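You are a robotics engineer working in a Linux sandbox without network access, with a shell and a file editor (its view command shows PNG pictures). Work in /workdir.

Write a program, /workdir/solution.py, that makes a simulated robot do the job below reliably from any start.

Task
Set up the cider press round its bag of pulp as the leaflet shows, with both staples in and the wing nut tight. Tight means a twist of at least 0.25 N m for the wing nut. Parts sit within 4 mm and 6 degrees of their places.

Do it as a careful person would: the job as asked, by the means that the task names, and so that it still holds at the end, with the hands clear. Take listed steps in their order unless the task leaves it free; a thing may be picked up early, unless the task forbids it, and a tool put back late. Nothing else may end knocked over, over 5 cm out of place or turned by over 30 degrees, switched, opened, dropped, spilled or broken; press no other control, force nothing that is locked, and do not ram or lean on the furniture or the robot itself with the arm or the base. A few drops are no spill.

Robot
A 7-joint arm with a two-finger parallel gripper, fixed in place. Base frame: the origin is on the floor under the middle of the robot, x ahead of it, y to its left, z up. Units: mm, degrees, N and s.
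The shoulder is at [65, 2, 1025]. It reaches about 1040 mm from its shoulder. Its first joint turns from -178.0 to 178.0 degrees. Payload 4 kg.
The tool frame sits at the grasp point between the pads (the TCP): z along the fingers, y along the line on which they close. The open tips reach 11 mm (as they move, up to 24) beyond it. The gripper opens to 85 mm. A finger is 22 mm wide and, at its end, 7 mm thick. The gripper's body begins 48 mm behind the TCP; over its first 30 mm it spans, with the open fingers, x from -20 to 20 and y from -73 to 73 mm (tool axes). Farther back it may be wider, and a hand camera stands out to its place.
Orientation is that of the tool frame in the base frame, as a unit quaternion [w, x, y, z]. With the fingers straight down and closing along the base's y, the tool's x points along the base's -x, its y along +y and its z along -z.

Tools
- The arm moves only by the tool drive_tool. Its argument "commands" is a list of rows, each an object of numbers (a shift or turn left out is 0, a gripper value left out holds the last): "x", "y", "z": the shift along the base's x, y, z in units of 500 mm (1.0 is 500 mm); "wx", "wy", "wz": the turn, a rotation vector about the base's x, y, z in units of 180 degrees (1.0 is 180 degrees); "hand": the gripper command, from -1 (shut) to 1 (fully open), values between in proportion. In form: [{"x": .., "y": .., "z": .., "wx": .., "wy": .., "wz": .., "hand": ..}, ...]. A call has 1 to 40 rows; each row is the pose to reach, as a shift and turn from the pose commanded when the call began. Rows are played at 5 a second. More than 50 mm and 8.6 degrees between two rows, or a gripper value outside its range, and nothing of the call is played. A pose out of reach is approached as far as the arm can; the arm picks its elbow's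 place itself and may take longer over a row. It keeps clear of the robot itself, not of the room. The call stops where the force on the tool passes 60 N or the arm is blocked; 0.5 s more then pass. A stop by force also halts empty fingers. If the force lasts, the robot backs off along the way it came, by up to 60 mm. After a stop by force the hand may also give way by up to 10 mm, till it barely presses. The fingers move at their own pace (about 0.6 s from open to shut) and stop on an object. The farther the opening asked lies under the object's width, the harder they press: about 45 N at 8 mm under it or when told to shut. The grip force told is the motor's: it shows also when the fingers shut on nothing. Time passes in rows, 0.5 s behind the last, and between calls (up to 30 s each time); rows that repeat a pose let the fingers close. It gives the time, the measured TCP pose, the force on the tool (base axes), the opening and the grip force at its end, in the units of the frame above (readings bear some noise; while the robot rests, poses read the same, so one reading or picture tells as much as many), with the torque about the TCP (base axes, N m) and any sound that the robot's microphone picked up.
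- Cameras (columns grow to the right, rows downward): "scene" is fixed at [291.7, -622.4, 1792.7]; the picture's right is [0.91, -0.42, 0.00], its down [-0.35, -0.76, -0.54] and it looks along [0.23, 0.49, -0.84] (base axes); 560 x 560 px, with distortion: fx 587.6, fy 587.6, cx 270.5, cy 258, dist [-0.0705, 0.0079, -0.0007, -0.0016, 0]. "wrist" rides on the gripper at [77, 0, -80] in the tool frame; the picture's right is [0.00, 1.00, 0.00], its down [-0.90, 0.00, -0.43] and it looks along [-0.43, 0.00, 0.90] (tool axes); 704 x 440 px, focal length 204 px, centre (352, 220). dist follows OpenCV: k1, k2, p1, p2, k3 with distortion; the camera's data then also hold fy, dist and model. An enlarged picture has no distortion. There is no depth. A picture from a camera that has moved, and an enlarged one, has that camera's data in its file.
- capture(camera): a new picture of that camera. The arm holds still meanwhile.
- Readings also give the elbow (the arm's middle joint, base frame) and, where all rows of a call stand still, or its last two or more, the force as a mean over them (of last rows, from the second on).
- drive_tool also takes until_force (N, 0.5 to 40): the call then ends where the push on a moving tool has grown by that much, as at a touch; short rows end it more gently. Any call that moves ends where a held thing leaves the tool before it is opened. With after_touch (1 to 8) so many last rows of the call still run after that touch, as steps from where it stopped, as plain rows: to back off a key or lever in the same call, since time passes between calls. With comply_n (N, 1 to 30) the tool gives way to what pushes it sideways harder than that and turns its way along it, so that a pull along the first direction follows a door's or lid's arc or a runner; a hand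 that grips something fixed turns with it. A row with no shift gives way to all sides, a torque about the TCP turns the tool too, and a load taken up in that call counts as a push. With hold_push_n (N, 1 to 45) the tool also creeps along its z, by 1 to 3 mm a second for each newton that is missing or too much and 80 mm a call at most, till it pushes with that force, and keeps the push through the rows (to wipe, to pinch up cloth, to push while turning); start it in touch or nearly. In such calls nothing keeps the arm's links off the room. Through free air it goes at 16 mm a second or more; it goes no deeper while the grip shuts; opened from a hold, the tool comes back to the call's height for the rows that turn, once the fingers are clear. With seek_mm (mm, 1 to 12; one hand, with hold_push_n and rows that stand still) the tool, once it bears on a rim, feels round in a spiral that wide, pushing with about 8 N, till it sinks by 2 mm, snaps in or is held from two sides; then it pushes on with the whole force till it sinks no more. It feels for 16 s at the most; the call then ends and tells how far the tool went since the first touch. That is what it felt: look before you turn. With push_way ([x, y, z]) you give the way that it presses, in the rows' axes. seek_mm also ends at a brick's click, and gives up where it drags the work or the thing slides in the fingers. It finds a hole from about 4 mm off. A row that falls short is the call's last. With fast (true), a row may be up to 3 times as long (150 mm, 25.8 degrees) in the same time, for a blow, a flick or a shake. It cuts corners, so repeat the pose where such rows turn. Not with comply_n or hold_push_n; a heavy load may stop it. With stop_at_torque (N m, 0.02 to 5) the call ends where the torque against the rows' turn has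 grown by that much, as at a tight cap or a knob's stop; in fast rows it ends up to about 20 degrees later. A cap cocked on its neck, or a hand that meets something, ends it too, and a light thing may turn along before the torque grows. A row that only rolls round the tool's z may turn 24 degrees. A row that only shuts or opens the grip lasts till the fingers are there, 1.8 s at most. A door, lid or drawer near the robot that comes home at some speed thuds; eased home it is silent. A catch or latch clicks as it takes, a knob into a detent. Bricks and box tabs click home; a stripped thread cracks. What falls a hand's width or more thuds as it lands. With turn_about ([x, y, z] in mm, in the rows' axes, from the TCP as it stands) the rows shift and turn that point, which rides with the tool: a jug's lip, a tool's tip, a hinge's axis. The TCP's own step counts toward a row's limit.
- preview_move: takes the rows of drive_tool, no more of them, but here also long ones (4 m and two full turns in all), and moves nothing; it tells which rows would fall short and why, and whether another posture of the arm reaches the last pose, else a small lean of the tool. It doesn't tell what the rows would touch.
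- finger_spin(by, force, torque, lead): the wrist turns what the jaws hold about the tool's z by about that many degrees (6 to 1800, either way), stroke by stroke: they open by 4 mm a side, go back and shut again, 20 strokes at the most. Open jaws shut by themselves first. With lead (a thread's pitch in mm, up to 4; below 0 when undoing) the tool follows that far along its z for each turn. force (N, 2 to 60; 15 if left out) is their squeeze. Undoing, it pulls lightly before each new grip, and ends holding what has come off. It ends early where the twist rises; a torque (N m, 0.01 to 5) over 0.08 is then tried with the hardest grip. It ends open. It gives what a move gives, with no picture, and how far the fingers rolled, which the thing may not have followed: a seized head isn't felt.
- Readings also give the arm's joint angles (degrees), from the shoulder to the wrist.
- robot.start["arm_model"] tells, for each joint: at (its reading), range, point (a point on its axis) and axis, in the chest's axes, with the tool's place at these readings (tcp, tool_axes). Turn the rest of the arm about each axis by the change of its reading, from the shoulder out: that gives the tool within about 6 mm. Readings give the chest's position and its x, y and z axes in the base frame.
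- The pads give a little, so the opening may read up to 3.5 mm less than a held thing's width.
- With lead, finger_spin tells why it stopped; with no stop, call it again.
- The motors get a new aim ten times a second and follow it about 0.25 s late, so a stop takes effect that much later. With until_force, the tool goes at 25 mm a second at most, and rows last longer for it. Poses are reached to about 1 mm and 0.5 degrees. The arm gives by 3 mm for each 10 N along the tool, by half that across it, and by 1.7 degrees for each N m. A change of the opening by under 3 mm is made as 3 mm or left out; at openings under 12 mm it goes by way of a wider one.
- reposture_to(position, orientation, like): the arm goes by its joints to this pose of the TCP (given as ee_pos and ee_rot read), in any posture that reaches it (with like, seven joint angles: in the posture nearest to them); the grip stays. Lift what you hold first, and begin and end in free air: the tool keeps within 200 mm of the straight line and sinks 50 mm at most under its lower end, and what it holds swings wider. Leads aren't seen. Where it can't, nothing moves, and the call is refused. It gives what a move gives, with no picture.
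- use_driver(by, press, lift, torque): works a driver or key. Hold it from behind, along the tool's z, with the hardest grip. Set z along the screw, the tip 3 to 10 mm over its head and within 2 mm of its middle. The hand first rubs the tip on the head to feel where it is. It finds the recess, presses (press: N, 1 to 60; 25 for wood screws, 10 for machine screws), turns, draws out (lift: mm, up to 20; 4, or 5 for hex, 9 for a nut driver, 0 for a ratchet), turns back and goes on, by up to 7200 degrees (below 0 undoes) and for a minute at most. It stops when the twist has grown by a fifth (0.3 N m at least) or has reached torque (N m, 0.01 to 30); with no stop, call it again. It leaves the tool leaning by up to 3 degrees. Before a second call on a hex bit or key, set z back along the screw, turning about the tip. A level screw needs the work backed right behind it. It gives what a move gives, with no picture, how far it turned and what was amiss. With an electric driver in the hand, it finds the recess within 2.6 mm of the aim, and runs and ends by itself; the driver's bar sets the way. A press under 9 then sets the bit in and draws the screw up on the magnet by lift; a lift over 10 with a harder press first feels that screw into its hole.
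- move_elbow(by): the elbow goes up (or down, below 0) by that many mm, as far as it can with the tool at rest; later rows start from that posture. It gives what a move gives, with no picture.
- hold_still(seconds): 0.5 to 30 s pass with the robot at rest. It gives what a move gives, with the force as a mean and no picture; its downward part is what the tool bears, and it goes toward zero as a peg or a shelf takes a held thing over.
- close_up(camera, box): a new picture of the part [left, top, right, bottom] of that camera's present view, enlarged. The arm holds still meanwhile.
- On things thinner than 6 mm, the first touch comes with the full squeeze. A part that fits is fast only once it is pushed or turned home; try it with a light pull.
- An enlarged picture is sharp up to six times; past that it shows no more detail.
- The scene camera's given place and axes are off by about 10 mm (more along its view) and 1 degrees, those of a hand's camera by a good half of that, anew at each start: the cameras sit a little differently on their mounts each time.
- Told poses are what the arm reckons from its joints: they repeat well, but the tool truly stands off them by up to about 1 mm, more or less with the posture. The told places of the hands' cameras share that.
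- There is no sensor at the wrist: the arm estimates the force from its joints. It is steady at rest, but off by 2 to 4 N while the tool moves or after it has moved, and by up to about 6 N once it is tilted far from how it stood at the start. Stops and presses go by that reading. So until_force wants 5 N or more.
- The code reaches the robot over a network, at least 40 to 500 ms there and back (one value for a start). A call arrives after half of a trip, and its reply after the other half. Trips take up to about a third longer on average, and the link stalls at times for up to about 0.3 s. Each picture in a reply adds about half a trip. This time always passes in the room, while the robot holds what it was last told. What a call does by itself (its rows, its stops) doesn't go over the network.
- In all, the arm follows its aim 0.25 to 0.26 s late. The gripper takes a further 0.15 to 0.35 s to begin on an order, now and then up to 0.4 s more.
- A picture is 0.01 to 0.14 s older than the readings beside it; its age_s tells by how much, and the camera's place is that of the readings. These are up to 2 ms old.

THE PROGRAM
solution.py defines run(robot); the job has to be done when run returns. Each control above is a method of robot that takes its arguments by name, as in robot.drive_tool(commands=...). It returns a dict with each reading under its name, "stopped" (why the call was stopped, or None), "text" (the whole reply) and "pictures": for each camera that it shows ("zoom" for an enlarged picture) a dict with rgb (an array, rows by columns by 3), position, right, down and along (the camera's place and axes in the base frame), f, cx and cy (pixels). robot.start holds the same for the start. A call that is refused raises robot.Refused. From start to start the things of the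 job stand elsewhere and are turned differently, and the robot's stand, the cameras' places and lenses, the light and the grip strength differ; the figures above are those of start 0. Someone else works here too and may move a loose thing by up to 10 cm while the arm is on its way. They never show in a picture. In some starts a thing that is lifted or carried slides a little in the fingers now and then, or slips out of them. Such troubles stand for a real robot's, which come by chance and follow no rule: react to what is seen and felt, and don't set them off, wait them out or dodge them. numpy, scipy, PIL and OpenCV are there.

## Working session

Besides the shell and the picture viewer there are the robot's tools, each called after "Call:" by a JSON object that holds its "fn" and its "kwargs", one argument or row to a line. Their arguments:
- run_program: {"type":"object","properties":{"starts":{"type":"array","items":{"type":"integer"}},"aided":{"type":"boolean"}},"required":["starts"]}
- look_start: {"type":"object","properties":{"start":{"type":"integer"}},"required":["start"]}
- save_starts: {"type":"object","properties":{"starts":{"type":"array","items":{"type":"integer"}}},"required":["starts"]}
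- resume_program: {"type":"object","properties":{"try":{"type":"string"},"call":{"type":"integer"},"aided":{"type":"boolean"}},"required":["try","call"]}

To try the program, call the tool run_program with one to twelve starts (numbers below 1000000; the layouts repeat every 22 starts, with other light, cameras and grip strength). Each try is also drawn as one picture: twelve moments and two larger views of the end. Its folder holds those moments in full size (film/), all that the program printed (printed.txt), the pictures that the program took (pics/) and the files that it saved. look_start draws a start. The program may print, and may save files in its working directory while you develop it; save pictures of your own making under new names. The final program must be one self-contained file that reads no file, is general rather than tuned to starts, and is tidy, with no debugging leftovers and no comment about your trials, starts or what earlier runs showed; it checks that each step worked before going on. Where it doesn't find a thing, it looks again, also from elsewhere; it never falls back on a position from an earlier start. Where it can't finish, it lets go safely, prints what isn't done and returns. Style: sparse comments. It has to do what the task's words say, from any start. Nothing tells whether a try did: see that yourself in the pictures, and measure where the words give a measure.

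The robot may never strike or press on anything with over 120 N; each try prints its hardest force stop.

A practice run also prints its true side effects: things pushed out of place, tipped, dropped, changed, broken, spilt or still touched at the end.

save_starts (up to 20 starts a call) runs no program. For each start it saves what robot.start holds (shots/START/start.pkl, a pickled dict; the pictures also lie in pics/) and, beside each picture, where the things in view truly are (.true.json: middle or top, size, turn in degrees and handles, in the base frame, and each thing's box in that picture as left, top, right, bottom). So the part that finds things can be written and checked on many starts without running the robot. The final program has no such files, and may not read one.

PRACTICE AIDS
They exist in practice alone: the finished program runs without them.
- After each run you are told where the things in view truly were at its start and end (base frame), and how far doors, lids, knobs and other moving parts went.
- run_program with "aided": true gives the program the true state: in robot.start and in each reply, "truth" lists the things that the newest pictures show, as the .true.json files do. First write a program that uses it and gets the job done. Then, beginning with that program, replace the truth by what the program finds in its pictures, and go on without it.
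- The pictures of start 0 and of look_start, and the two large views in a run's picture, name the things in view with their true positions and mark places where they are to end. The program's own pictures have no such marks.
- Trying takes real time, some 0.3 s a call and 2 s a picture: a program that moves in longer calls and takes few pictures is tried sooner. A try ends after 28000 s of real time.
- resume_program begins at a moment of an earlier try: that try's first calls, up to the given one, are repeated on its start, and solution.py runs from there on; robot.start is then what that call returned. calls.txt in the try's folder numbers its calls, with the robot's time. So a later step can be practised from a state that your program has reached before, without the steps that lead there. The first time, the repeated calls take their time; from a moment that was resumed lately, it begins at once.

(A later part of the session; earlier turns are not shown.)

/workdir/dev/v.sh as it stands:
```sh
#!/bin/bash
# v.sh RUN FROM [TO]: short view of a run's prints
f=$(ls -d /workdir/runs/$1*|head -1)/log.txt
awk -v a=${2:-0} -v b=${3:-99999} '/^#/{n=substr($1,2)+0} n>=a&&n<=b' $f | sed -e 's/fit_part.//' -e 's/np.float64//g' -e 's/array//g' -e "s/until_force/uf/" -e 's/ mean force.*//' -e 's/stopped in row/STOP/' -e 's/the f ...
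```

Call:
{"fn": "run_program", "kwargs": {
  "starts": [9,60,61,66,68,70,71,72,74,76,78,80],
  "aided": true
}}

```text
start 9: the program ran to its end; ended at 1071 s after 400 calls; force stops 0; side effects: none; picture: runs/025_start9/film.png
truly, at the start (base frame, mm): basket half middle [730.0, -129.0, 791.0], turned 57.0 degrees; locking staple middle [497.0, -180.0, 772.0], turned -90.0 degrees; half lid middle [598.0, -295.0, 757.0], turned -82.0 degrees; notched block middle [533.0, 389.0, 753.0], turned -148.0 degrees; plain block middle [751.0, 357.0, 752.0], turned -61.0 degrees; basket half middle [662.0, 164.0, 791.0], turned 83.0 degrees; locking staple middle [497.0, 180.0, 772.0], turned -90.0 degrees; half lid middle [522.0, -420.0, 757.0], turned -78.0 degrees; notched block middle [570.0, 286.0, 753.0], turned -156.0 degrees; plain block middle [678.0, 330.0, 752.0], turned -92.0 degrees; pressure plate middle [562.0, -517.0, 751.0], turned -83.0 degrees; wing nut middle [829.0, -276.0, 758.0], turned -134.0 degrees
truly, at the end (base frame, mm): basket half middle [614.0, -40.0, 823.0], turned -91.0 degrees; locking staple middle [705.0, -1.0, 870.0], turned -91.0 degrees; half lid middle [616.0, -39.0, 879.0], turned -90.0 degrees; notched block middle [588.0, 0.0, 891.0], turned 90.0 degrees; plain block middle [615.0, -24.0, 910.0], turned 0.0 degrees; basket half middle [614.0, 40.0, 823.0], turned 89.0 degrees; locking staple middle [524.0, 2.0, 870.0], turned -89.0 degrees; half lid middle [616.0, 39.0, 879.0], turned 90.0 degrees; notched block middle [644.0, 0.0, 891.0], turned 90.0 degrees; plain block middle [615.0, 24.0, 910.0], turned -180.0 degrees; pressure plate middle [615.0, 0.0, 933.0], turned -174.0 degrees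; wing nut middle [615.0, 0.0, 962.0], turned -32.0 degrees
#35 basket half left the fingers; #90 staple left the fingers; #158 half lid is not where it was [3 troubles]

start 60: the program ran to its end; ended at 1396 s after 541 calls; force stops 0; side effects: none; picture: runs/025_start60/film.png
truly, at the start (base frame, mm): basket half middle [772.0, -137.0, 791.0], turned -67.0 degrees; locking staple middle [447.0, -130.0, 772.0], turned -90.0 degrees; half lid middle [513.0, -229.0, 757.0], turned -90.0 degrees; notched block middle [440.0, 360.0, 753.0], turned -97.0 degrees; plain block middle [702.0, 440.0, 752.0], turned -24.0 degrees; basket half middle [669.0, 173.0, 791.0], turned 50.0 degrees; locking staple middle [447.0, 230.0, 772.0], turned -90.0 degrees; half lid middle [461.0, -438.0, 757.0], turned 10.0 degrees; notched block middle [550.0, 397.0, 753.0], turned 150.0 degrees; plain block middle [600.0, 296.0, 752.0], turned 177.0 degrees; pressure plate middle [662.0, -404.0, 751.0], turned 55.0 degrees; wing nut middle [594.0, -109.0, 758.0], turned -93.0 degrees
truly, at the end (base frame, mm): basket half middle [565.0, 10.0, 823.0], turned -90.0 degrees; locking staple middle [656.0, 50.0, 870.0], turned 89.0 degrees; half lid middle [566.0, 11.0, 879.0], turned -90.0 degrees; notched block middle [594.0, 50.0, 891.0], turned -90.0 degrees; plain block middle [565.0, 26.0, 910.0], turned 0.0 degrees; basket half middle [566.0, 90.0, 823.0], turned 90.0 degrees; locking staple middle [475.0, 50.0, 870.0], turned -91.0 degrees; half lid middle [566.0, 89.0, 879.0], turned 90.0 degrees; notched block middle [538.0, 50.0, 891.0], turned -90.0 degrees; plain block middle [566.0, 73.0, 910.0], turned 180.0 degrees; pressure plate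 middle [565.0, 49.0, 933.0], turned -42.0 degrees; wing nut middle [565.0, 50.0, 962.0], turned -45.0 degrees
#52 basket half left the fingers; #172 notched block left the fingers; #295 arm was stopped on its way (stopped in row 5: th; #300 notched block is not where it was [4 troubles]

start 61: the program ran to its end; ended at 785 s after 300 calls; force stops 0; side effects: none; picture: runs/025_start61/film.png
truly, at the start (base frame, mm): basket half middle [528.0, -182.0, 791.0], turned -87.0 degrees; locking staple middle [397.0, -180.0, 772.0], turned -90.0 degrees; half lid middle [561.0, -299.0, 757.0], turned -101.0 degrees; notched block middle [615.0, 265.0, 753.0], turned -17.0 degrees; plain block middle [382.0, 320.0, 752.0], turned 117.0 degrees; basket half middle [605.0, 129.0, 791.0], turned -114.0 degrees; locking staple middle [397.0, 180.0, 772.0], turned -90.0 degrees; half lid middle [465.0, -449.0, 757.0], turned -85.0 degrees; notched block middle [484.0, 357.0, 753.0], turned -69.0 degrees; plain block middle [637.0, 390.0, 752.0], turned -58.0 degrees; pressure plate middle [712.0, -460.0, 751.0], turned -149.0 degrees; wing nut middle [712.0, -98.0, 758.0], turned 59.0 degrees
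truly, at the end (base frame, mm): basket half middle [515.0, -41.0, 823.0], turned -90.0 degrees; locking staple middle [425.0, 0.0, 870.0], turned -90.0 degrees; half lid middle [515.0, -39.0, 879.0], turned -90.0 degrees; notched block middle [544.0, -1.0, 891.0], turned -90.0 degrees; plain block middle [516.0, 23.0, 910.0], turned 0.0 degrees; basket half middle [515.0, 40.0, 823.0], turned 90.0 degrees; locking staple middle [606.0, 0.0, 870.0], turned -89.0 degrees; half lid middle [515.0, 39.0, 879.0], turned 89.0 degrees; notched block middle [487.0, -1.0, 891.0], turned 90.0 degrees; plain block middle [515.0, -25.0, 910.0], turned 180.0 degrees; pressure plate middle [515.0, -1.0, 933.0], turned -89.0 degrees; wing nut middle [515.0, 0.0, 962.0], turned 136.0 degrees; leaflet middle [853.0, 191.0, 873.0], turned -87.0 degrees
 [0 troubles]

start 66: the program ran to its end; ended at 1086 s after 400 calls; force stops 0; side effects: none; picture: runs/025_start66/film.png
truly, at the start (base frame, mm): basket half middle [476.0, -69.0, 791.0], turned 176.0 degrees; locking staple middle [497.0, -230.0, 772.0], turned -90.0 degrees; half lid middle [776.0, -171.0, 757.0], turned -104.0 degrees; notched block middle [454.0, 106.0, 753.0], turned -87.0 degrees; plain block middle [599.0, 228.0, 752.0], turned 70.0 degrees; basket half middle [650.0, 106.0, 791.0], turned -87.0 degrees; locking staple middle [497.0, 130.0, 772.0], turned -90.0 degrees; half lid middle [608.0, -275.0, 757.0], turned -130.0 degrees; notched block middle [507.0, 309.0, 753.0], turned -128.0 degrees; plain block middle [684.0, 322.0, 752.0], turned -1.0 degrees; pressure plate middle [728.0, -516.0, 751.0], turned 108.0 degrees; wing nut middle [712.0, -407.0, 758.0], turned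 -22.0 degrees
truly, at the end (base frame, mm): basket half middle [616.0, -90.0, 823.0], turned -90.0 degrees; locking staple middle [525.0, -49.0, 870.0], turned -88.0 degrees; half lid middle [614.0, -12.0, 879.0], turned 90.0 degrees; notched block middle [588.0, -50.0, 891.0], turned -90.0 degrees; plain block middle [615.0, -74.0, 910.0], turned 0.0 degrees; basket half middle [615.0, -9.0, 823.0], turned 90.0 degrees; locking staple middle [705.0, -50.0, 870.0], turned 93.0 degrees; half lid middle [614.0, -91.0, 879.0], turned -90.0 degrees; notched block middle [644.0, -51.0, 891.0], turned -90.0 degrees; plain block middle [615.0, -27.0, 910.0], turned 0.0 degrees; pressure plate middle [614.0, -50.0, 933.0], turned 171.0 degrees; wing nut middle [615.0, -50.0, 962.0], turned -39.0 degrees; leaflet middle [926.0, 156.0, 873.0], turned -77.0 degrees
#134 notched block left the fingers; #224 notched block left the fingers [2 troubles]

start 68: the program ran to its end; ended at 1109 s after 406 calls; force stops 0; side effects: none; picture: runs/025_start68/film.png
truly, at the start (base frame, mm): basket half middle [712.0, -161.0, 791.0], turned 60.0 degrees; locking staple middle [497.0, -180.0, 772.0], turned -90.0 degrees; half lid middle [525.0, -517.0, 757.0], turned -69.0 degrees; notched block middle [551.0, 329.0, 753.0], turned -81.0 degrees; plain block middle [753.0, 412.0, 752.0], turned -90.0 degrees; basket half middle [757.0, 139.0, 791.0], turned 150.0 degrees; locking staple middle [497.0, 180.0, 772.0], turned -90.0 degrees; half lid middle [474.0, -317.0, 757.0], turned -168.0 degrees; notched block middle [584.0, 200.0, 753.0], turned -179.0 degrees; plain block middle [661.0, 351.0, 752.0], turned -98.0 degrees; pressure plate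 middle [574.0, -304.0, 751.0], turned -80.0 degrees; wing nut middle [901.0, -275.0, 758.0], turned -157.0 degrees
truly, at the end (base frame, mm): basket half middle [616.0, -41.0, 823.0], turned -90.0 degrees; locking staple middle [526.0, 0.0, 870.0], turned -89.0 degrees; half lid middle [616.0, 38.0, 879.0], turned 90.0 degrees; notched block middle [644.0, -1.0, 891.0], turned 90.0 degrees; plain block middle [614.0, -24.0, 910.0], turned 180.0 degrees; basket half middle [615.0, 40.0, 823.0], turned 90.0 degrees; locking staple middle [706.0, 0.0, 870.0], turned -89.0 degrees; half lid middle [614.0, -40.0, 879.0], turned -90.0 degrees; notched block middle [589.0, -1.0, 891.0], turned 90.0 degrees; plain block middle [615.0, 22.0, 910.0], turned -180.0 degrees; pressure plate middle [615.0, -1.0, 933.0], turned -168.0 degrees; wing nut middle [615.0, 0.0, 962.0], turned 138.0 degrees
#49 basket half is not where it was; #237 wing nut left the fingers [2 troubles]

start 70: the program ran to its end; ended at 1078 s after 410 calls; force stops 0; side effects: none; picture: runs/025_start70/film.png
truly, at the start (base frame, mm): basket half middle [542.0, -236.0, 791.0], turned 88.0 degrees; locking staple middle [397.0, -230.0, 772.0], turned -90.0 degrees; half lid middle [549.0, -347.0, 757.0], turned -104.0 degrees; notched block middle [463.0, 339.0, 753.0], turned -85.0 degrees; plain block middle [385.0, 276.0, 752.0], turned -104.0 degrees; basket half middle [564.0, 163.0, 791.0], turned 99.0 degrees; locking staple middle [397.0, 130.0, 772.0], turned -90.0 degrees; half lid middle [453.0, -513.0, 757.0], turned 82.0 degrees; notched block middle [653.0, 346.0, 753.0], turned -176.0 degrees; plain block middle [359.0, -19.0, 752.0], turned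 -84.0 degrees; pressure plate middle [699.0, -324.0, 751.0], turned -105.0 degrees; wing nut middle [598.0, -490.0, 758.0], turned 45.0 degrees
truly, at the end (base frame, mm): basket half middle [515.0, -90.0, 823.0], turned -90.0 degrees; locking staple middle [425.0, -49.0, 870.0], turned -89.0 degrees; half lid middle [515.0, -89.0, 879.0], turned -90.0 degrees; notched block middle [488.0, -52.0, 891.0], turned 91.0 degrees; plain block middle [515.0, -27.0, 910.0], turned -179.0 degrees; basket half middle [515.0, -10.0, 823.0], turned 90.0 degrees; locking staple middle [605.0, -50.0, 870.0], turned 91.0 degrees; half lid middle [515.0, -11.0, 879.0], turned 90.0 degrees; notched block middle [543.0, -51.0, 891.0], turned 91.0 degrees; plain block middle [516.0, -75.0, 910.0], turned -179.0 degrees; pressure plate middle [515.0, -49.0, 933.0], turned 168.0 degrees; wing nut middle [515.0, -50.0, 962.0], turned 140.0 degrees
#119 half lid left the fingers; #220 plain block left the fingers; #242 plain block left the fingers [3 troubles]

start 71: the program ran to its end; ended at 964 s after 389 calls; force stops 0; side effects: none; picture: runs/025_start71/film.png
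truly, at the start (base frame, mm): basket half middle [582.0, -248.0, 791.0], turned 92.0 degrees; locking staple middle [447.0, -280.0, 772.0], turned -90.0 degrees; half lid middle [558.0, -353.0, 757.0], turned -82.0 degrees; notched block middle [401.0, 81.0, 753.0], turned 76.0 degrees; plain block middle [542.0, 237.0, 752.0], turned -98.0 degrees; basket half middle [614.0, 50.0, 791.0], turned 73.0 degrees; locking staple middle [447.0, 80.0, 772.0], turned -90.0 degrees; half lid middle [514.0, -540.0, 757.0], turned 31.0 degrees; notched block middle [449.0, 301.0, 753.0], turned 86.0 degrees; plain block middle [633.0, 321.0, 752.0], turned 23.0 degrees; pressure plate middle [641.0, -467.0, 751.0], turned 56.0 degrees; wing nut middle [695.0, -604.0, 758.0], turned 42.0 degrees
truly, at the end (base frame, mm): basket half middle [565.0, -140.0, 823.0], turned -90.0 degrees; locking staple middle [475.0, -99.0, 870.0], turned -88.0 degrees; half lid middle [566.0, -139.0, 879.0], turned -90.0 degrees; notched block middle [593.0, -100.0, 891.0], turned -90.0 degrees; plain block middle [565.0, -125.0, 910.0], turned 180.0 degrees; basket half middle [565.0, -59.0, 823.0], turned 90.0 degrees; locking staple middle [655.0, -101.0, 870.0], turned 91.0 degrees; half lid middle [565.0, -61.0, 879.0], turned 90.0 degrees; notched block middle [537.0, -100.0, 891.0], turned -90.0 degrees; plain block middle [566.0, -76.0, 910.0], turned 0.0 degrees; pressure plate middle [565.0, -101.0, 933.0], turned -57.0 degrees; wing nut middle [565.0, -100.0, 962.0], turned 137.0 degrees; leaflet middle [890.0, 34.0, 873.0], turned -98.0 degrees
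 [0 troubles]

start 72: the program ran to its end; ended at 1028 s after 375 calls; force stops 0; side effects: none; picture: runs/025_start72/film.png
truly, at the start (base frame, mm): basket half middle [590.0, -291.0, 791.0], turned -90.0 degrees; locking staple middle [447.0, -280.0, 772.0], turned -90.0 degrees; half lid middle [603.0, -406.0, 757.0], turned -87.0 degrees; notched block middle [495.0, 239.0, 753.0], turned 84.0 degrees; plain block middle [553.0, 232.0, 752.0], turned -98.0 degrees; basket half middle [725.0, -118.0, 791.0], turned -1.0 degrees; locking staple middle [447.0, 80.0, 772.0], turned -90.0 degrees; half lid middle [629.0, -509.0, 757.0], turned -111.0 degrees; notched block middle [636.0, 70.0, 753.0], turned -133.0 degrees; plain block middle [655.0, 253.0, 752.0], turned -102.0 degrees; pressure plate middle [746.0, -379.0, 751.0], turned -169.0 degrees; wing nut middle [482.0, -526.0, 758.0], turned -49.0 degrees
truly, at the end (base frame, mm): basket half middle [566.0, -141.0, 823.0], turned -90.0 degrees; locking staple middle [476.0, -100.0, 870.0], turned -90.0 degrees; half lid middle [564.0, -140.0, 879.0], turned -90.0 degrees; notched block middle [537.0, -100.0, 891.0], turned -91.0 degrees; plain block middle [564.0, -124.0, 910.0], turned 179.0 degrees; basket half middle [566.0, -60.0, 823.0], turned 90.0 degrees; locking staple middle [656.0, -101.0, 870.0], turned 90.0 degrees; half lid middle [566.0, -61.0, 879.0], turned 90.0 degrees; notched block middle [593.0, -100.0, 891.0], turned 90.0 degrees; plain block middle [566.0, -76.0, 910.0], turned 179.0 degrees; pressure plate middle [565.0, -101.0, 933.0], turned -162.0 degrees; wing nut middle [565.0, -100.0, 962.0], turned -47.0 degrees
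#33 basket half is not where it was; #127 half lid left the fingers; #149 half lid left the fingers [3 troubles]

start 74: the program ran to its end; ended at 823 s after 326 calls; force stops 0; side effects: none; picture: runs/025_start74/film.png
truly, at the start (base frame, mm): basket half middle [639.0, -114.0, 791.0], turned -91.0 degrees; locking staple middle [447.0, -130.0, 772.0], turned -90.0 degrees; half lid middle [740.0, 99.0, 757.0], turned 60.0 degrees; notched block middle [464.0, 353.0, 753.0], turned -85.0 degrees; plain block middle [638.0, 420.0, 752.0], turned 147.0 degrees; basket half middle [416.0, 71.0, 791.0], turned 160.0 degrees; locking staple middle [447.0, 230.0, 772.0], turned -90.0 degrees; half lid middle [464.0, -367.0, 757.0], turned -99.0 degrees; notched block middle [569.0, 283.0, 753.0], turned -109.0 degrees; plain block middle [682.0, 234.0, 752.0], turned 170.0 degrees; pressure plate middle [509.0, -241.0, 751.0], turned 165.0 degrees; wing nut middle [744.0, -224.0, 758.0], turned -149.0 degrees
truly, at the end (base frame, mm): basket half middle [566.0, 10.0, 823.0], turned -90.0 degrees; locking staple middle [655.0, 51.0, 870.0], turned 92.0 degrees; half lid middle [565.0, 90.0, 879.0], turned 91.0 degrees; notched block middle [538.0, 49.0, 891.0], turned -90.0 degrees; plain block middle [566.0, 26.0, 910.0], turned 0.0 degrees; basket half middle [565.0, 90.0, 823.0], turned 90.0 degrees; locking staple middle [475.0, 50.0, 870.0], turned -88.0 degrees; half lid middle [565.0, 11.0, 879.0], turned -90.0 degrees; notched block middle [594.0, 49.0, 891.0], turned -90.0 degrees; plain block middle [566.0, 73.0, 910.0], turned 180.0 degrees; pressure plate middle [565.0, 50.0, 933.0], turned 68.0 degrees; wing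 nut middle [565.0, 50.0, 962.0], turned -38.0 degrees
#199 pressure plate left the fingers [1 troubles]

start 76: the program ran to its end; ended at 941 s after 337 calls; force stops 0; side effects: none; picture: runs/025_start76/film.png
truly, at the start (base frame, mm): basket half middle [741.0, -390.0, 791.0], turned -30.0 degrees; locking staple middle [397.0, -180.0, 772.0], turned -90.0 degrees; half lid middle [656.0, -173.0, 757.0], turned -131.0 degrees; notched block middle [402.0, 295.0, 753.0], turned -96.0 degrees; plain block middle [488.0, 239.0, 752.0], turned -1.0 degrees; basket half middle [528.0, 146.0, 791.0], turned -105.0 degrees; locking staple middle [397.0, 180.0, 772.0], turned -90.0 degrees; half lid middle [448.0, -459.0, 757.0], turned 114.0 degrees; notched block middle [484.0, 370.0, 753.0], turned -79.0 degrees; plain block middle [737.0, 318.0, 752.0], turned -145.0 degrees; pressure plate middle [713.0, -8.0, 751.0], turned -112.0 degrees; wing nut middle [564.0, -389.0, 758.0], turned 85.0 degrees
truly, at the end (base frame, mm): basket half middle [516.0, -41.0, 823.0], turned -90.0 degrees; locking staple middle [426.0, -1.0, 870.0], turned -87.0 degrees; half lid middle [515.0, -40.0, 879.0], turned -90.0 degrees; notched block middle [488.0, -1.0, 891.0], turned -90.0 degrees; plain block middle [515.0, -24.0, 910.0], turned 0.0 degrees; basket half middle [515.0, 39.0, 823.0], turned 90.0 degrees; locking staple middle [606.0, -1.0, 870.0], turned -88.0 degrees; half lid middle [516.0, 39.0, 879.0], turned 90.0 degrees; notched block middle [544.0, -1.0, 891.0], turned -90.0 degrees; plain block middle [516.0, 23.0, 910.0], turned 180.0 degrees; pressure plate middle [516.0, 0.0, 933.0], turned 157.0 degrees; wing nut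 middle [515.0, 0.0, 962.0], turned 142.0 degrees
 [0 troubles]

start 78: the program ran to its end; ended at 897 s after 381 calls; force stops 0; side effects: none; picture: runs/025_start78/film.png
truly, at the start (base frame, mm): basket half middle [717.0, -268.0, 791.0], turned -108.0 degrees; locking staple middle [497.0, -230.0, 772.0], turned -90.0 degrees; half lid middle [759.0, -138.0, 757.0], turned 106.0 degrees; notched block middle [523.0, 241.0, 753.0], turned -94.0 degrees; plain block middle [612.0, 178.0, 752.0], turned 63.0 degrees; basket half middle [801.0, 118.0, 791.0], turned 12.0 degrees; locking staple middle [497.0, 130.0, 772.0], turned -90.0 degrees; half lid middle [504.0, -385.0, 757.0], turned 89.0 degrees; notched block middle [522.0, 392.0, 753.0], turned 178.0 degrees; plain block middle [634.0, 95.0, 752.0], turned 3.0 degrees; pressure plate middle [640.0, -418.0, 751.0], turned -58.0 degrees; wing nut middle [537.0, -575.0, 758.0], turned 131.0 degrees
truly, at the end (base frame, mm): basket half middle [616.0, -90.0, 823.0], turned -90.0 degrees; locking staple middle [706.0, -50.0, 870.0], turned -90.0 degrees; half lid middle [616.0, -11.0, 879.0], turned 90.0 degrees; notched block middle [643.0, -50.0, 891.0], turned 91.0 degrees; plain block middle [615.0, -26.0, 910.0], turned 1.0 degrees; basket half middle [615.0, -10.0, 823.0], turned 90.0 degrees; locking staple middle [525.0, -50.0, 870.0], turned 91.0 degrees; half lid middle [616.0, -89.0, 879.0], turned -89.0 degrees; notched block middle [587.0, -51.0, 891.0], turned 91.0 degrees; plain block middle [617.0, -75.0, 910.0], turned 1.0 degrees; pressure plate middle [615.0, -50.0, 933.0], turned -142.0 degrees; wing nut middle [615.0, -50.0, 962.0], turned 139.0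 degrees
 [0 troubles]

start 80: the program ran to its end; ended at 956 s after 343 calls; force stops 0; side effects: none; picture: runs/025_start80/film.png
truly, at the start (base frame, mm): basket half middle [632.0, 485.0, 791.0], turned 26.0 degrees; locking staple middle [408.0, 224.0, 772.0], turned -45.0 degrees; half lid middle [542.0, 224.0, 757.0], turned -75.0 degrees; notched block middle [373.0, 597.0, 753.0], turned -115.0 degrees; plain block middle [90.0, 479.0, 752.0], turned 134.0 degrees; basket half middle [59.0, 698.0, 791.0], turned -152.0 degrees; locking staple middle [153.0, 479.0, 772.0], turned -45.0 degrees; half lid middle [590.0, 50.0, 757.0], turned -86.0 degrees; notched block middle [202.0, 808.0, 753.0], turned 156.0 degrees; plain block middle [214.0, 554.0, 752.0], turned -64.0 degrees; pressure plate middle [653.0, 290.0, 751.0], turned 136.0 degrees; wing nut middle [694.0, 148.0, 758.0], turned -15.0 degrees
truly, at the end (base frame, mm): basket half middle [393.0, 407.0, 823.0], turned -45.0 degrees; locking staple middle [427.0, 498.0, 870.0], turned 135.0 degrees; half lid middle [392.0, 407.0, 879.0], turned -45.0 degrees; notched block middle [385.0, 455.0, 891.0], turned -45.0 degrees; plain block middle [381.0, 418.0, 910.0], turned -136.0 degrees; basket half middle [335.0, 464.0, 823.0], turned 135.0 degrees; locking staple middle [300.0, 372.0, 870.0], turned -43.0 degrees; half lid middle [336.0, 463.0, 879.0], turned 135.0 degrees; notched block middle [345.0, 416.0, 891.0], turned 135.0 degrees; plain block middle [349.0, 453.0, 910.0], turned -135.0 degrees; pressure plate middle [365.0, 435.0, 933.0], turned 35.0 degrees; wing nut middle [364.0, 435.0, 962.0], turned 1.0 degrees
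#203 arm was stopped on its way (stopped in row 16: t [1 troubles]
```

```bash
cd /workdir/dev; W=330 bash v.sh 025_start60 288 300 | grep -v "cost inf" | cut -c1-300 | head -30; echo ======; W=330 bash v.sh 025_start80 198 207 | grep -v "cost inf" | cut -c1-330 | head -24
```

```text
#288 pic97 work/advance/take/grasp
 fit notched block 0.91 moved [0.2 -0.4 -0. ] [0. 0. 0.5] at [548.7 -251. 795.9] yaw 155.1 tilt 90.0
#289 t699 work/advance/take/grasp n4 p[545.6 -255.6 838.2] F[-1.6 1. -2.8] M[-0.02, -0.25, -0.18] gap 24.1 gf 25.3 q[-24 44 22 87 -38 56 -72] 
#290 t701 work/advance/take/go/go n7 p[545.3 -255.8 888.4] F[-2.6 -2.6 -2. ] M[0.68, -0.4, -0.11] gap 24.1 gf 26.3 q[-23 40 24 84 -35 62 -76] hardest press of base, trunk or arm so far: 63 N stops so far: 1
#291 t705 work/advance/set_aside/carry/go/go n15 p[578.3 -223.8 849.2] F[-0.7 0. -2.3] M[0.09, 0.25, 0.04] gap 24.1 gf 26.2 q[7 84 48 28 6 110 -117] hardest press of base, trunk or arm so far: 63 N stops so far: 1
#292 pic98 work/advance/set_aside/inspect_hold
 fit notched block 0.89 moved [0.1 -0.1 0.2] [-0. -0.2 -0. ] at [548.4 -252.4 836.7] yaw -135.1 tilt 10.3
 fit notched block 0.89 moved [0.1 -0. 0.2] [-0. -0.2 -0. ] at [548.4 -252.4 836.7] yaw -135.1 tilt 10.3
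#293 t710 work/advance/set_aside/ease n27 {'uf': 7} p[587.3 -221.1 806.7] F[-1.3 1.3 -1.5] M[-0.11, -0.04, 0.25] gap 24.1 gf 25.4 q[6 89 47 23 4 110 -121] STOP 20: the arm was blocked (forearm on something outside); the commanded pose is now the measured the forearm leant on something, up to 63 N ha
#294 t712 work/advance/set_aside/release n4 p[587.5 -220.9 807. ] F[-1. 1.5 -0.9] M[-0.07, -0.04, 0.25] gap 31.1 gf 0.0 q[6 89 47 23 4 110 -121] 
#295 t713 work/advance/set_aside/release/go/go n7 p[599. -209.5 818.9] F[-2.4 0. 0.2] M[0.17, -0.06, 0.1] gap 31.1 gf 0.1 q[5 89 47 17 4 114 -121] STOP 5: the arm was blocked (forearm on something outside); the commanded pose is now the measured o the forearm leant on something, up to 64 N hardest p
!! TROUBLE the arm was stopped on its way (STOP 5: the arm was blocked (forearm on something outside); the commanded pose is now the measured one)
#296 t715 work/back_off n4 p[600.2 -208.6 819. ] F[-1.7 -0.1 -0.5] M[0.18, -0.02, 0.06] gap 42.0 gf 0.1 q[5 89 47 17 4 114 -121] 
#297 t718 work/back_off n10 p[575.9 -145.1 851.9] F[-0.5 -0.8 -0.7] M[0.23, -0.02, -0.22] gap 42.0 gf 0.0 q[15 81 46 35 4 110 -123] the forearm leant on something, up to 5 N hardest press of base, trunk or arm so far: 64 N stops so far: 3
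 plan notched block [558.1 -249.7 793.1] cost 1.12 (([-27.4, 0. , 30.6]), 42, ([-24.4, 564.4, 815.9, -0.5, -1.4, 69.4]), ([8.3, 537.6, 908.5, -11.4, 1.8, 81.7])) 0.2s
#298 t720 work/advance/take/travel/unwind n0 {'by': 250} p[576.2 -145. 852.2] F[-1.2 2.1 -0.8] M[-0.12, 0.12, 0.25] gap 42.0 gf 0.0 q[8 78 16 34 29 113 -133] out of reach, approached as far as the arm can: row 1 hardest press of base, trunk or arm so far: 64 N stops so far: 3
#299 t728 work/advance/take/travel/go/go n40 p[572.6 -231.5 909.2] F[-0.4 -2.6 -0.5] M[0.58, -0.2, -0.09] gap 42.0 gf 0.0 q[-44 45 -38 74 29 69 49] hardest press of base, trunk or arm so far: 64 N stops so far: 3
#300 pic99 work/advance/take/grasp
 fit notched block 0.07 moved [0.7 -3. -0. ] [-0.1 -0. -1.5] at [558.8 -252.7 793.1] yaw -136.1 tilt 11.6
!! TROUBLE the notched block is not where it was
======
#198 t512 work/advance/set_in_place/hook_in/ease n3 {'uf': 7} p[324.9 429.6 931.1] F[-2. -2.9 6.1] M[-0.02, 0.02, 0.05] gap 24.0 gf 40.9 q[64 32 9 85 -6 63 -8] 
#199 t514 work/advance/set_in_place/release n4 p[324.8 429.6 931.3] F[-0.2 -2.4 -1.3] M[0.25, 0.19, 0.06] gap 30.8 gf 0.1 q[64 32 9 85 -6 63 -8] 
#200 t516 work/advance/set_in_place/release/go/go n7 p[324.4 428.6 951.6] F[1. -0.9 -3.8] M[-0.08, 0.3, -0.08] gap 30.8 gf 0.1 q[64 31 9 83 -6 66 -8] 
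#201 t518 work/advance/set_in_place/release/go/go n5 p[324.4 428.9 1011.9] F[-0.3 0.4 -0.7] M[-0.27, 0.11, -0.21] gap 30.8 gf 0.1 q[63 28 9 76 -5 76 -9] 
#202 pic68 work/advance/set_in_place
 drift [-0.3 -0. 0.1]
 fit notched block 0.87 moved [-0.5 0.6 0.5] [0.7 0.2 0.4] at [385. 457.2 892. ] yaw 135.2 tilt 1.4
 fit plain block 0.83 moved [-0.4 -0.2 -1.6] [-0.6 -0.4 0.3] at [347.8 452.6 907.9] yaw 45.4 tilt 0.8
 plan plain block [91.6 479.6 751.4] cost 2.00 (([33., 0., 34.]), 42, ([89. , 503.2, 773.4, 0. , 0. , -134.6]), ([52.9, 495.8, 931.4, -0.1, -0. , -7.8])) 0.5s
#203 t524 work/advance/take/travel/go/go n22 p[75.9 502.3 1009.3] F[-0.8 -1.6 -2.3] M[0.18, -0.12, -0.16] gap 41.6 gf 0.0 q[97 28 14 77 -6 76 -126] STOP 16: the arm was blocked (arm near the robot's body); the commanded pose is now the measured one stops so far: 1
!! TROUBLE the arm was stopped on its way (STOP 16: the arm was blocked (arm near the robot's body); the commanded pose is now the measured one)
#204 t526 work/back_off n4 p[76.2 502.3 1009.3] F[-0.8 -1.6 -2.4] M[0.19, -0.12, -0.16] gap 41.6 gf 0.0 q[97 28 14 77 -6 76 -126] 
 plan plain block [91.6 479.6 751.4] cost 2.00 (([33., 0., 34.]), 42, ([89. , 503.2, 773.4, 0. , 0. , -134.6]), ([52.9, 495.8, 931.4, -0.1, -0. , -7.8])) 0.4s
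#205 t529 work/advance/take/travel/go/go n9 p[67.3 502.4 868.3] F[0.6 -2. 0.8] M[0.32, 0.21, 0.06] gap 41.6 gf 0.1 q[95 36 10 90 -8 54 -128] stops so far: 1
#206 pic69 work/advance/take/grasp
 fit plain block 0.67 moved [-0.1 0.4 -0. ] [-0. -0. -0.7] at [91.5 480.1 751.4] yaw 133.7 tilt 0.0
#207 t530 work/advance/take/grasp/go/go n2 p[67.9 503.2 843.6] F[0.3 -0.8 -1.2] M[0.13, 0.07, 0.05] gap 41.6 gf 0.1 q[95 38 10 92 -8 50 -128] stops so far: 1
```

```bash
cd /workdir/src; wc -l *.py; cat d_arm.py
```

```text
  192 a_geo.py
  196 b_parts.py
  438 c_see.py
  178 d_arm.py
  822 e_job.py
 1826 total


# ---------------------------------------------------------------- the arm

DOWN = np.diag([1.0, -1.0, -1.0])


class Trouble(Exception):
    """A step did not work."""


class Moved(Trouble):
    """A part is not where it was seen."""


class DeadEnd(Trouble):
    """Trying again would not help."""


class Arm:
    """Moves in polar terms round the shoulder: azimuth, radius, height, two leans and the wrist's twist."""

    def __init__(self, robot):
        self.robot = robot
        start = robot.start
        chest = frame(np.array(start['chest axes']).T, start['chest position'])
        joints = apply(chest, [*start['arm_model']['point'], start['arm_model']['tcp']])
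        self.shoulder = np.append(joints[0, :2], joints[1, 2])
        self.upper, self.fore, self.hand = norm(joints[[3, 5, 7]] - joints[[1, 3, 5]], axis=1)
        self.reach = self.upper + self.fore - 7
        self.bias = np.zeros(3)
        self.note(start)

    def note(self, reply):
        self.T = frame(Rotation.from_quat(np.roll(reply['ee_rot'], -1)).as_matrix(), reply['ee_pos'] + self.bias)
        self.gap, self.joints = reply['finger_gap'], np.array(reply['joint angles'])
        self.force, self.torque = np.array(reply['contact_force']), np.array(reply['torque'])
        self.stopped = reply['stopped']
        return self.stopped

    def call(self, control, **arguments):
        try:
            return self.note(getattr(self.robot, control)(**arguments))
        except self.robot.Refused as refusal:
            raise Trouble(f'a move was refused ({refusal})')

    def bearing(self, point):
        x, y = point[:2] - self.shoulder[:2]
        return np.degrees(np.arctan2(y, x)), np.hypot(x, y)

    def polar(self, T):
        azimuth, radius = self.bearing(T[:3, 3])
        R = rotation([0, 0, -azimuth]) @ T[:3, :3]
        lean = unit(np.cross(-UP, R[:, 2])) * angle_between(-UP, R[:, 2])
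        return np.array([azimuth, radius, T[2, 3], lean[0], lean[1], yaw_of(rotation(-lean) @ R)])

    def from_polar(self, azimuth, radius, z, sideways=0.0, inward=0.0, twist=0.0):
        R = rotation([sideways, inward, 0]) @ rotation([0, 0, twist]) @ DOWN
        return pose(*self.shoulder[:2], 0, azimuth) @ frame(R, [radius, 0, z])

    def wrist(self, T):
        return T[:3, 3] - self.hand * T[:3, 2]

    def posture(self, T, most_twist=165):
        """Joint angles for this pose with the elbow straight up, or None where it is out of range."""
        azimuth, radius = self.bearing(self.wrist(T))
        height = self.wrist(T)[2] - self.shoulder[2]
        span = np.hypot(radius, height)
        if not 265 < span < self.reach:
            return None
        bend = np.arccos((span ** 2 - self.upper ** 2 - self.fore ** 2) / (2 * self.upper * self.fore))
        lift = np.arctan2(radius, height) - np.arcsin(self.fore * np.sin(bend) / span)
        bend, lift = np.degrees([bend, lift])
        M = rotation([0, -lift - bend, 0]) @ rotation([0, 0, -azimuth]) @ T[:3, :3] @ np.diag([-1, -1, 1])
        roll = wrap(-np.degrees(np.arctan2(M[1, 2], M[0, 2])), 180) if M[2, 2] < 0.999 else 0.0
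        M = rotation([0, 0, roll]) @ M
        pitch, twist = np.degrees([np.arctan2(M[0, 2], M[2, 2]), np.arctan2(-M[1, 0], M[1, 1])])
        if abs(pitch) < 116 and abs(twist) <= most_twist:
            return [azimuth, lift, 0.0, bend, roll, pitch, twist]

    def forearm(self, T):
        azimuth, lift = self.posture(T)[:2]
        elbow = self.shoulder + self.upper * rotation([0, 0, azimuth]) @ rotation([0, lift, 0]) @ UP
        return np.linspace(elbow, self.wrist(T), 24)

    def pulled_in(self, T, limit=np.inf):
        """The nearest pose toward the shoulder that is in reach and within this radius."""
        azimuth, radius = self.bearing(T[:3, 3])
        for step in np.arange(max(0, radius - limit), 400, 4):
            if self.posture(shifted(T, -step * level(azimuth)), 180):
                return shifted(T, -step * level(azimuth))
        return T

    def viewpoint(self, centre, distance, sideways=0.0, inward=0.0, twist=0.0):
        """A pose from which the hand camera sees this point clear of the fingers."""
        R = self.from_polar(self.bearing(centre)[0], 0, 0, sideways, inward, twist)[:3, :3]
        return self.pulled_in(frame(R, centre - R @ (CAMERA[:3, 3] + distance * unit([-0.1, 0, 1]))))

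    def leg(self, A, B, step, turn):
        """Poses from A to B, eased at both ends: straight if the way is short, else round the shoulder."""
        a, b = self.polar(A), self.polar(B)
        shift, spin = B[:3, 3] - A[:3, 3], rotvec(B @ inv(A))
        straight = norm(shift[:2]) < 120 and abs(b[5] - a[5]) < 90

        def at(s):
            return shifted(turned(A, s * spin), s * shift) if straight else self.from_polar(*(a + s * (b - a)))

        rate = max(max(norm(at(s + 0.02)[:3, 3] - at(s)[:3, 3]) / step, norm(rotvec(at(s + 0.02) @ inv(at(s)))) / turn)
                   for s in (0, 0.49, 0.98)) / 0.02
        count = int(np.ceil(rate)) + (2 if rate > 1 else 0) or 1
        pace = np.minimum(np.minimum(np.arange(count), np.arange(count)[::-1]) + 1, 3)
        return [at(s) for s in np.cumsum(pace) / pace.sum()]

    def play(self, poses, gap=None, **options):
        base = self.T
        for k in range(0, len(poses), 40):
            rows = [dict(zip(('x', 'y', 'z', 'wx', 'wy', 'wz'),
                             np.r_[(T[:3, 3] - base[:3, 3]) / 500, rotvec(T @ inv(base)) / 180].tolist()))
                    for T in poses[k:k + 40]]
            if gap is not None:
                rows[0]['hand'] = float(np.clip(gap / 42.5 - 1, -1, 1))
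            if self.call('drive_tool', commands=rows, **options):
                break
            base = poses[k + len(rows) - 1]
        return self.stopped

    def move(self, *goals, step=42.0, turn=7.8, **options):
        """Drives through the goals; returns why it stopped early, if it did."""
        poses = [self.T]
        for goal in goals:
            poses += self.leg(poses[-1], goal, step, turn)
        return self.play(poses[1:] + poses[-1:], **options)

    def go(self, *goals, **options):
        if self.move(*goals, **options):
            raise Trouble(f'the arm was stopped on its way ({self.stopped})')
        if norm(self.T[:3, 3] - goals[-1][:3, 3]) > 12 or norm(rotvec(self.T @ inv(goals[-1]))) > 4:
            raise Trouble('the arm fell short of its goal')

    def fingers(self, gap):
        self.play([self.T] * 4, gap)
        return self.gap

    @property
    def contortion(self):
        """How far the joints have strayed from the posture with the elbow up."""
        joints = self.posture(self.T, 180)
        return 180 if joints is None else abs(self.joints - joints).max()

    def reposture(self, T):
        orientation = np.roll(Rotation.from_matrix(T[:3, :3]).as_quat(), 1).tolist()
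        self.call('reposture_to', position=T[:3, 3].tolist(), orientation=orientation,
                  like=[float(q) for q in self.posture(T, 180) or self.joints])

    def resting_torque(self):
        readings = []
        for _ in range(3):
            self.call('hold_still', seconds=0.5)
            readings.append(self.torque)
        return np.mean(readings, axis=0)

    def look(self, mount, points=None):
        """A view of the hand camera, enlarged to hold these points."""
        if points is None:
            picture = self.robot.capture(camera='wrist')['pictures']['wrist']
        else:
            native = self.robot.start['pictures']['wrist']
            size = np.array(native['rgb'].shape[1::-1])
            q = apply(inv(self.T @ CAMERA @ mount), points)
            uv = np.clip([native['cx'], native['cy']] + native['f'] * q[:, :2] / np.maximum(q[:, 2:], 1), 0, size)
            half = size / 2 * np.clip(((uv.max(0) - uv.min(0)) / size).max(), 0.17, 0.99)
            middle = np.clip((uv.max(0) + uv.min(0)) / 2, half, size - half)
            corners = np.r_[middle - half, middle + half].round().astype(int).tolist()
            picture = self.robot.close_up(camera='wrist', box=corners)['pictures']['zoom']
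        view = View(picture, self.gap, mount)
        self.bias += 0.3 * (view.tool - self.T)[:3, 3]
        self.T = view.tool
        return view
```

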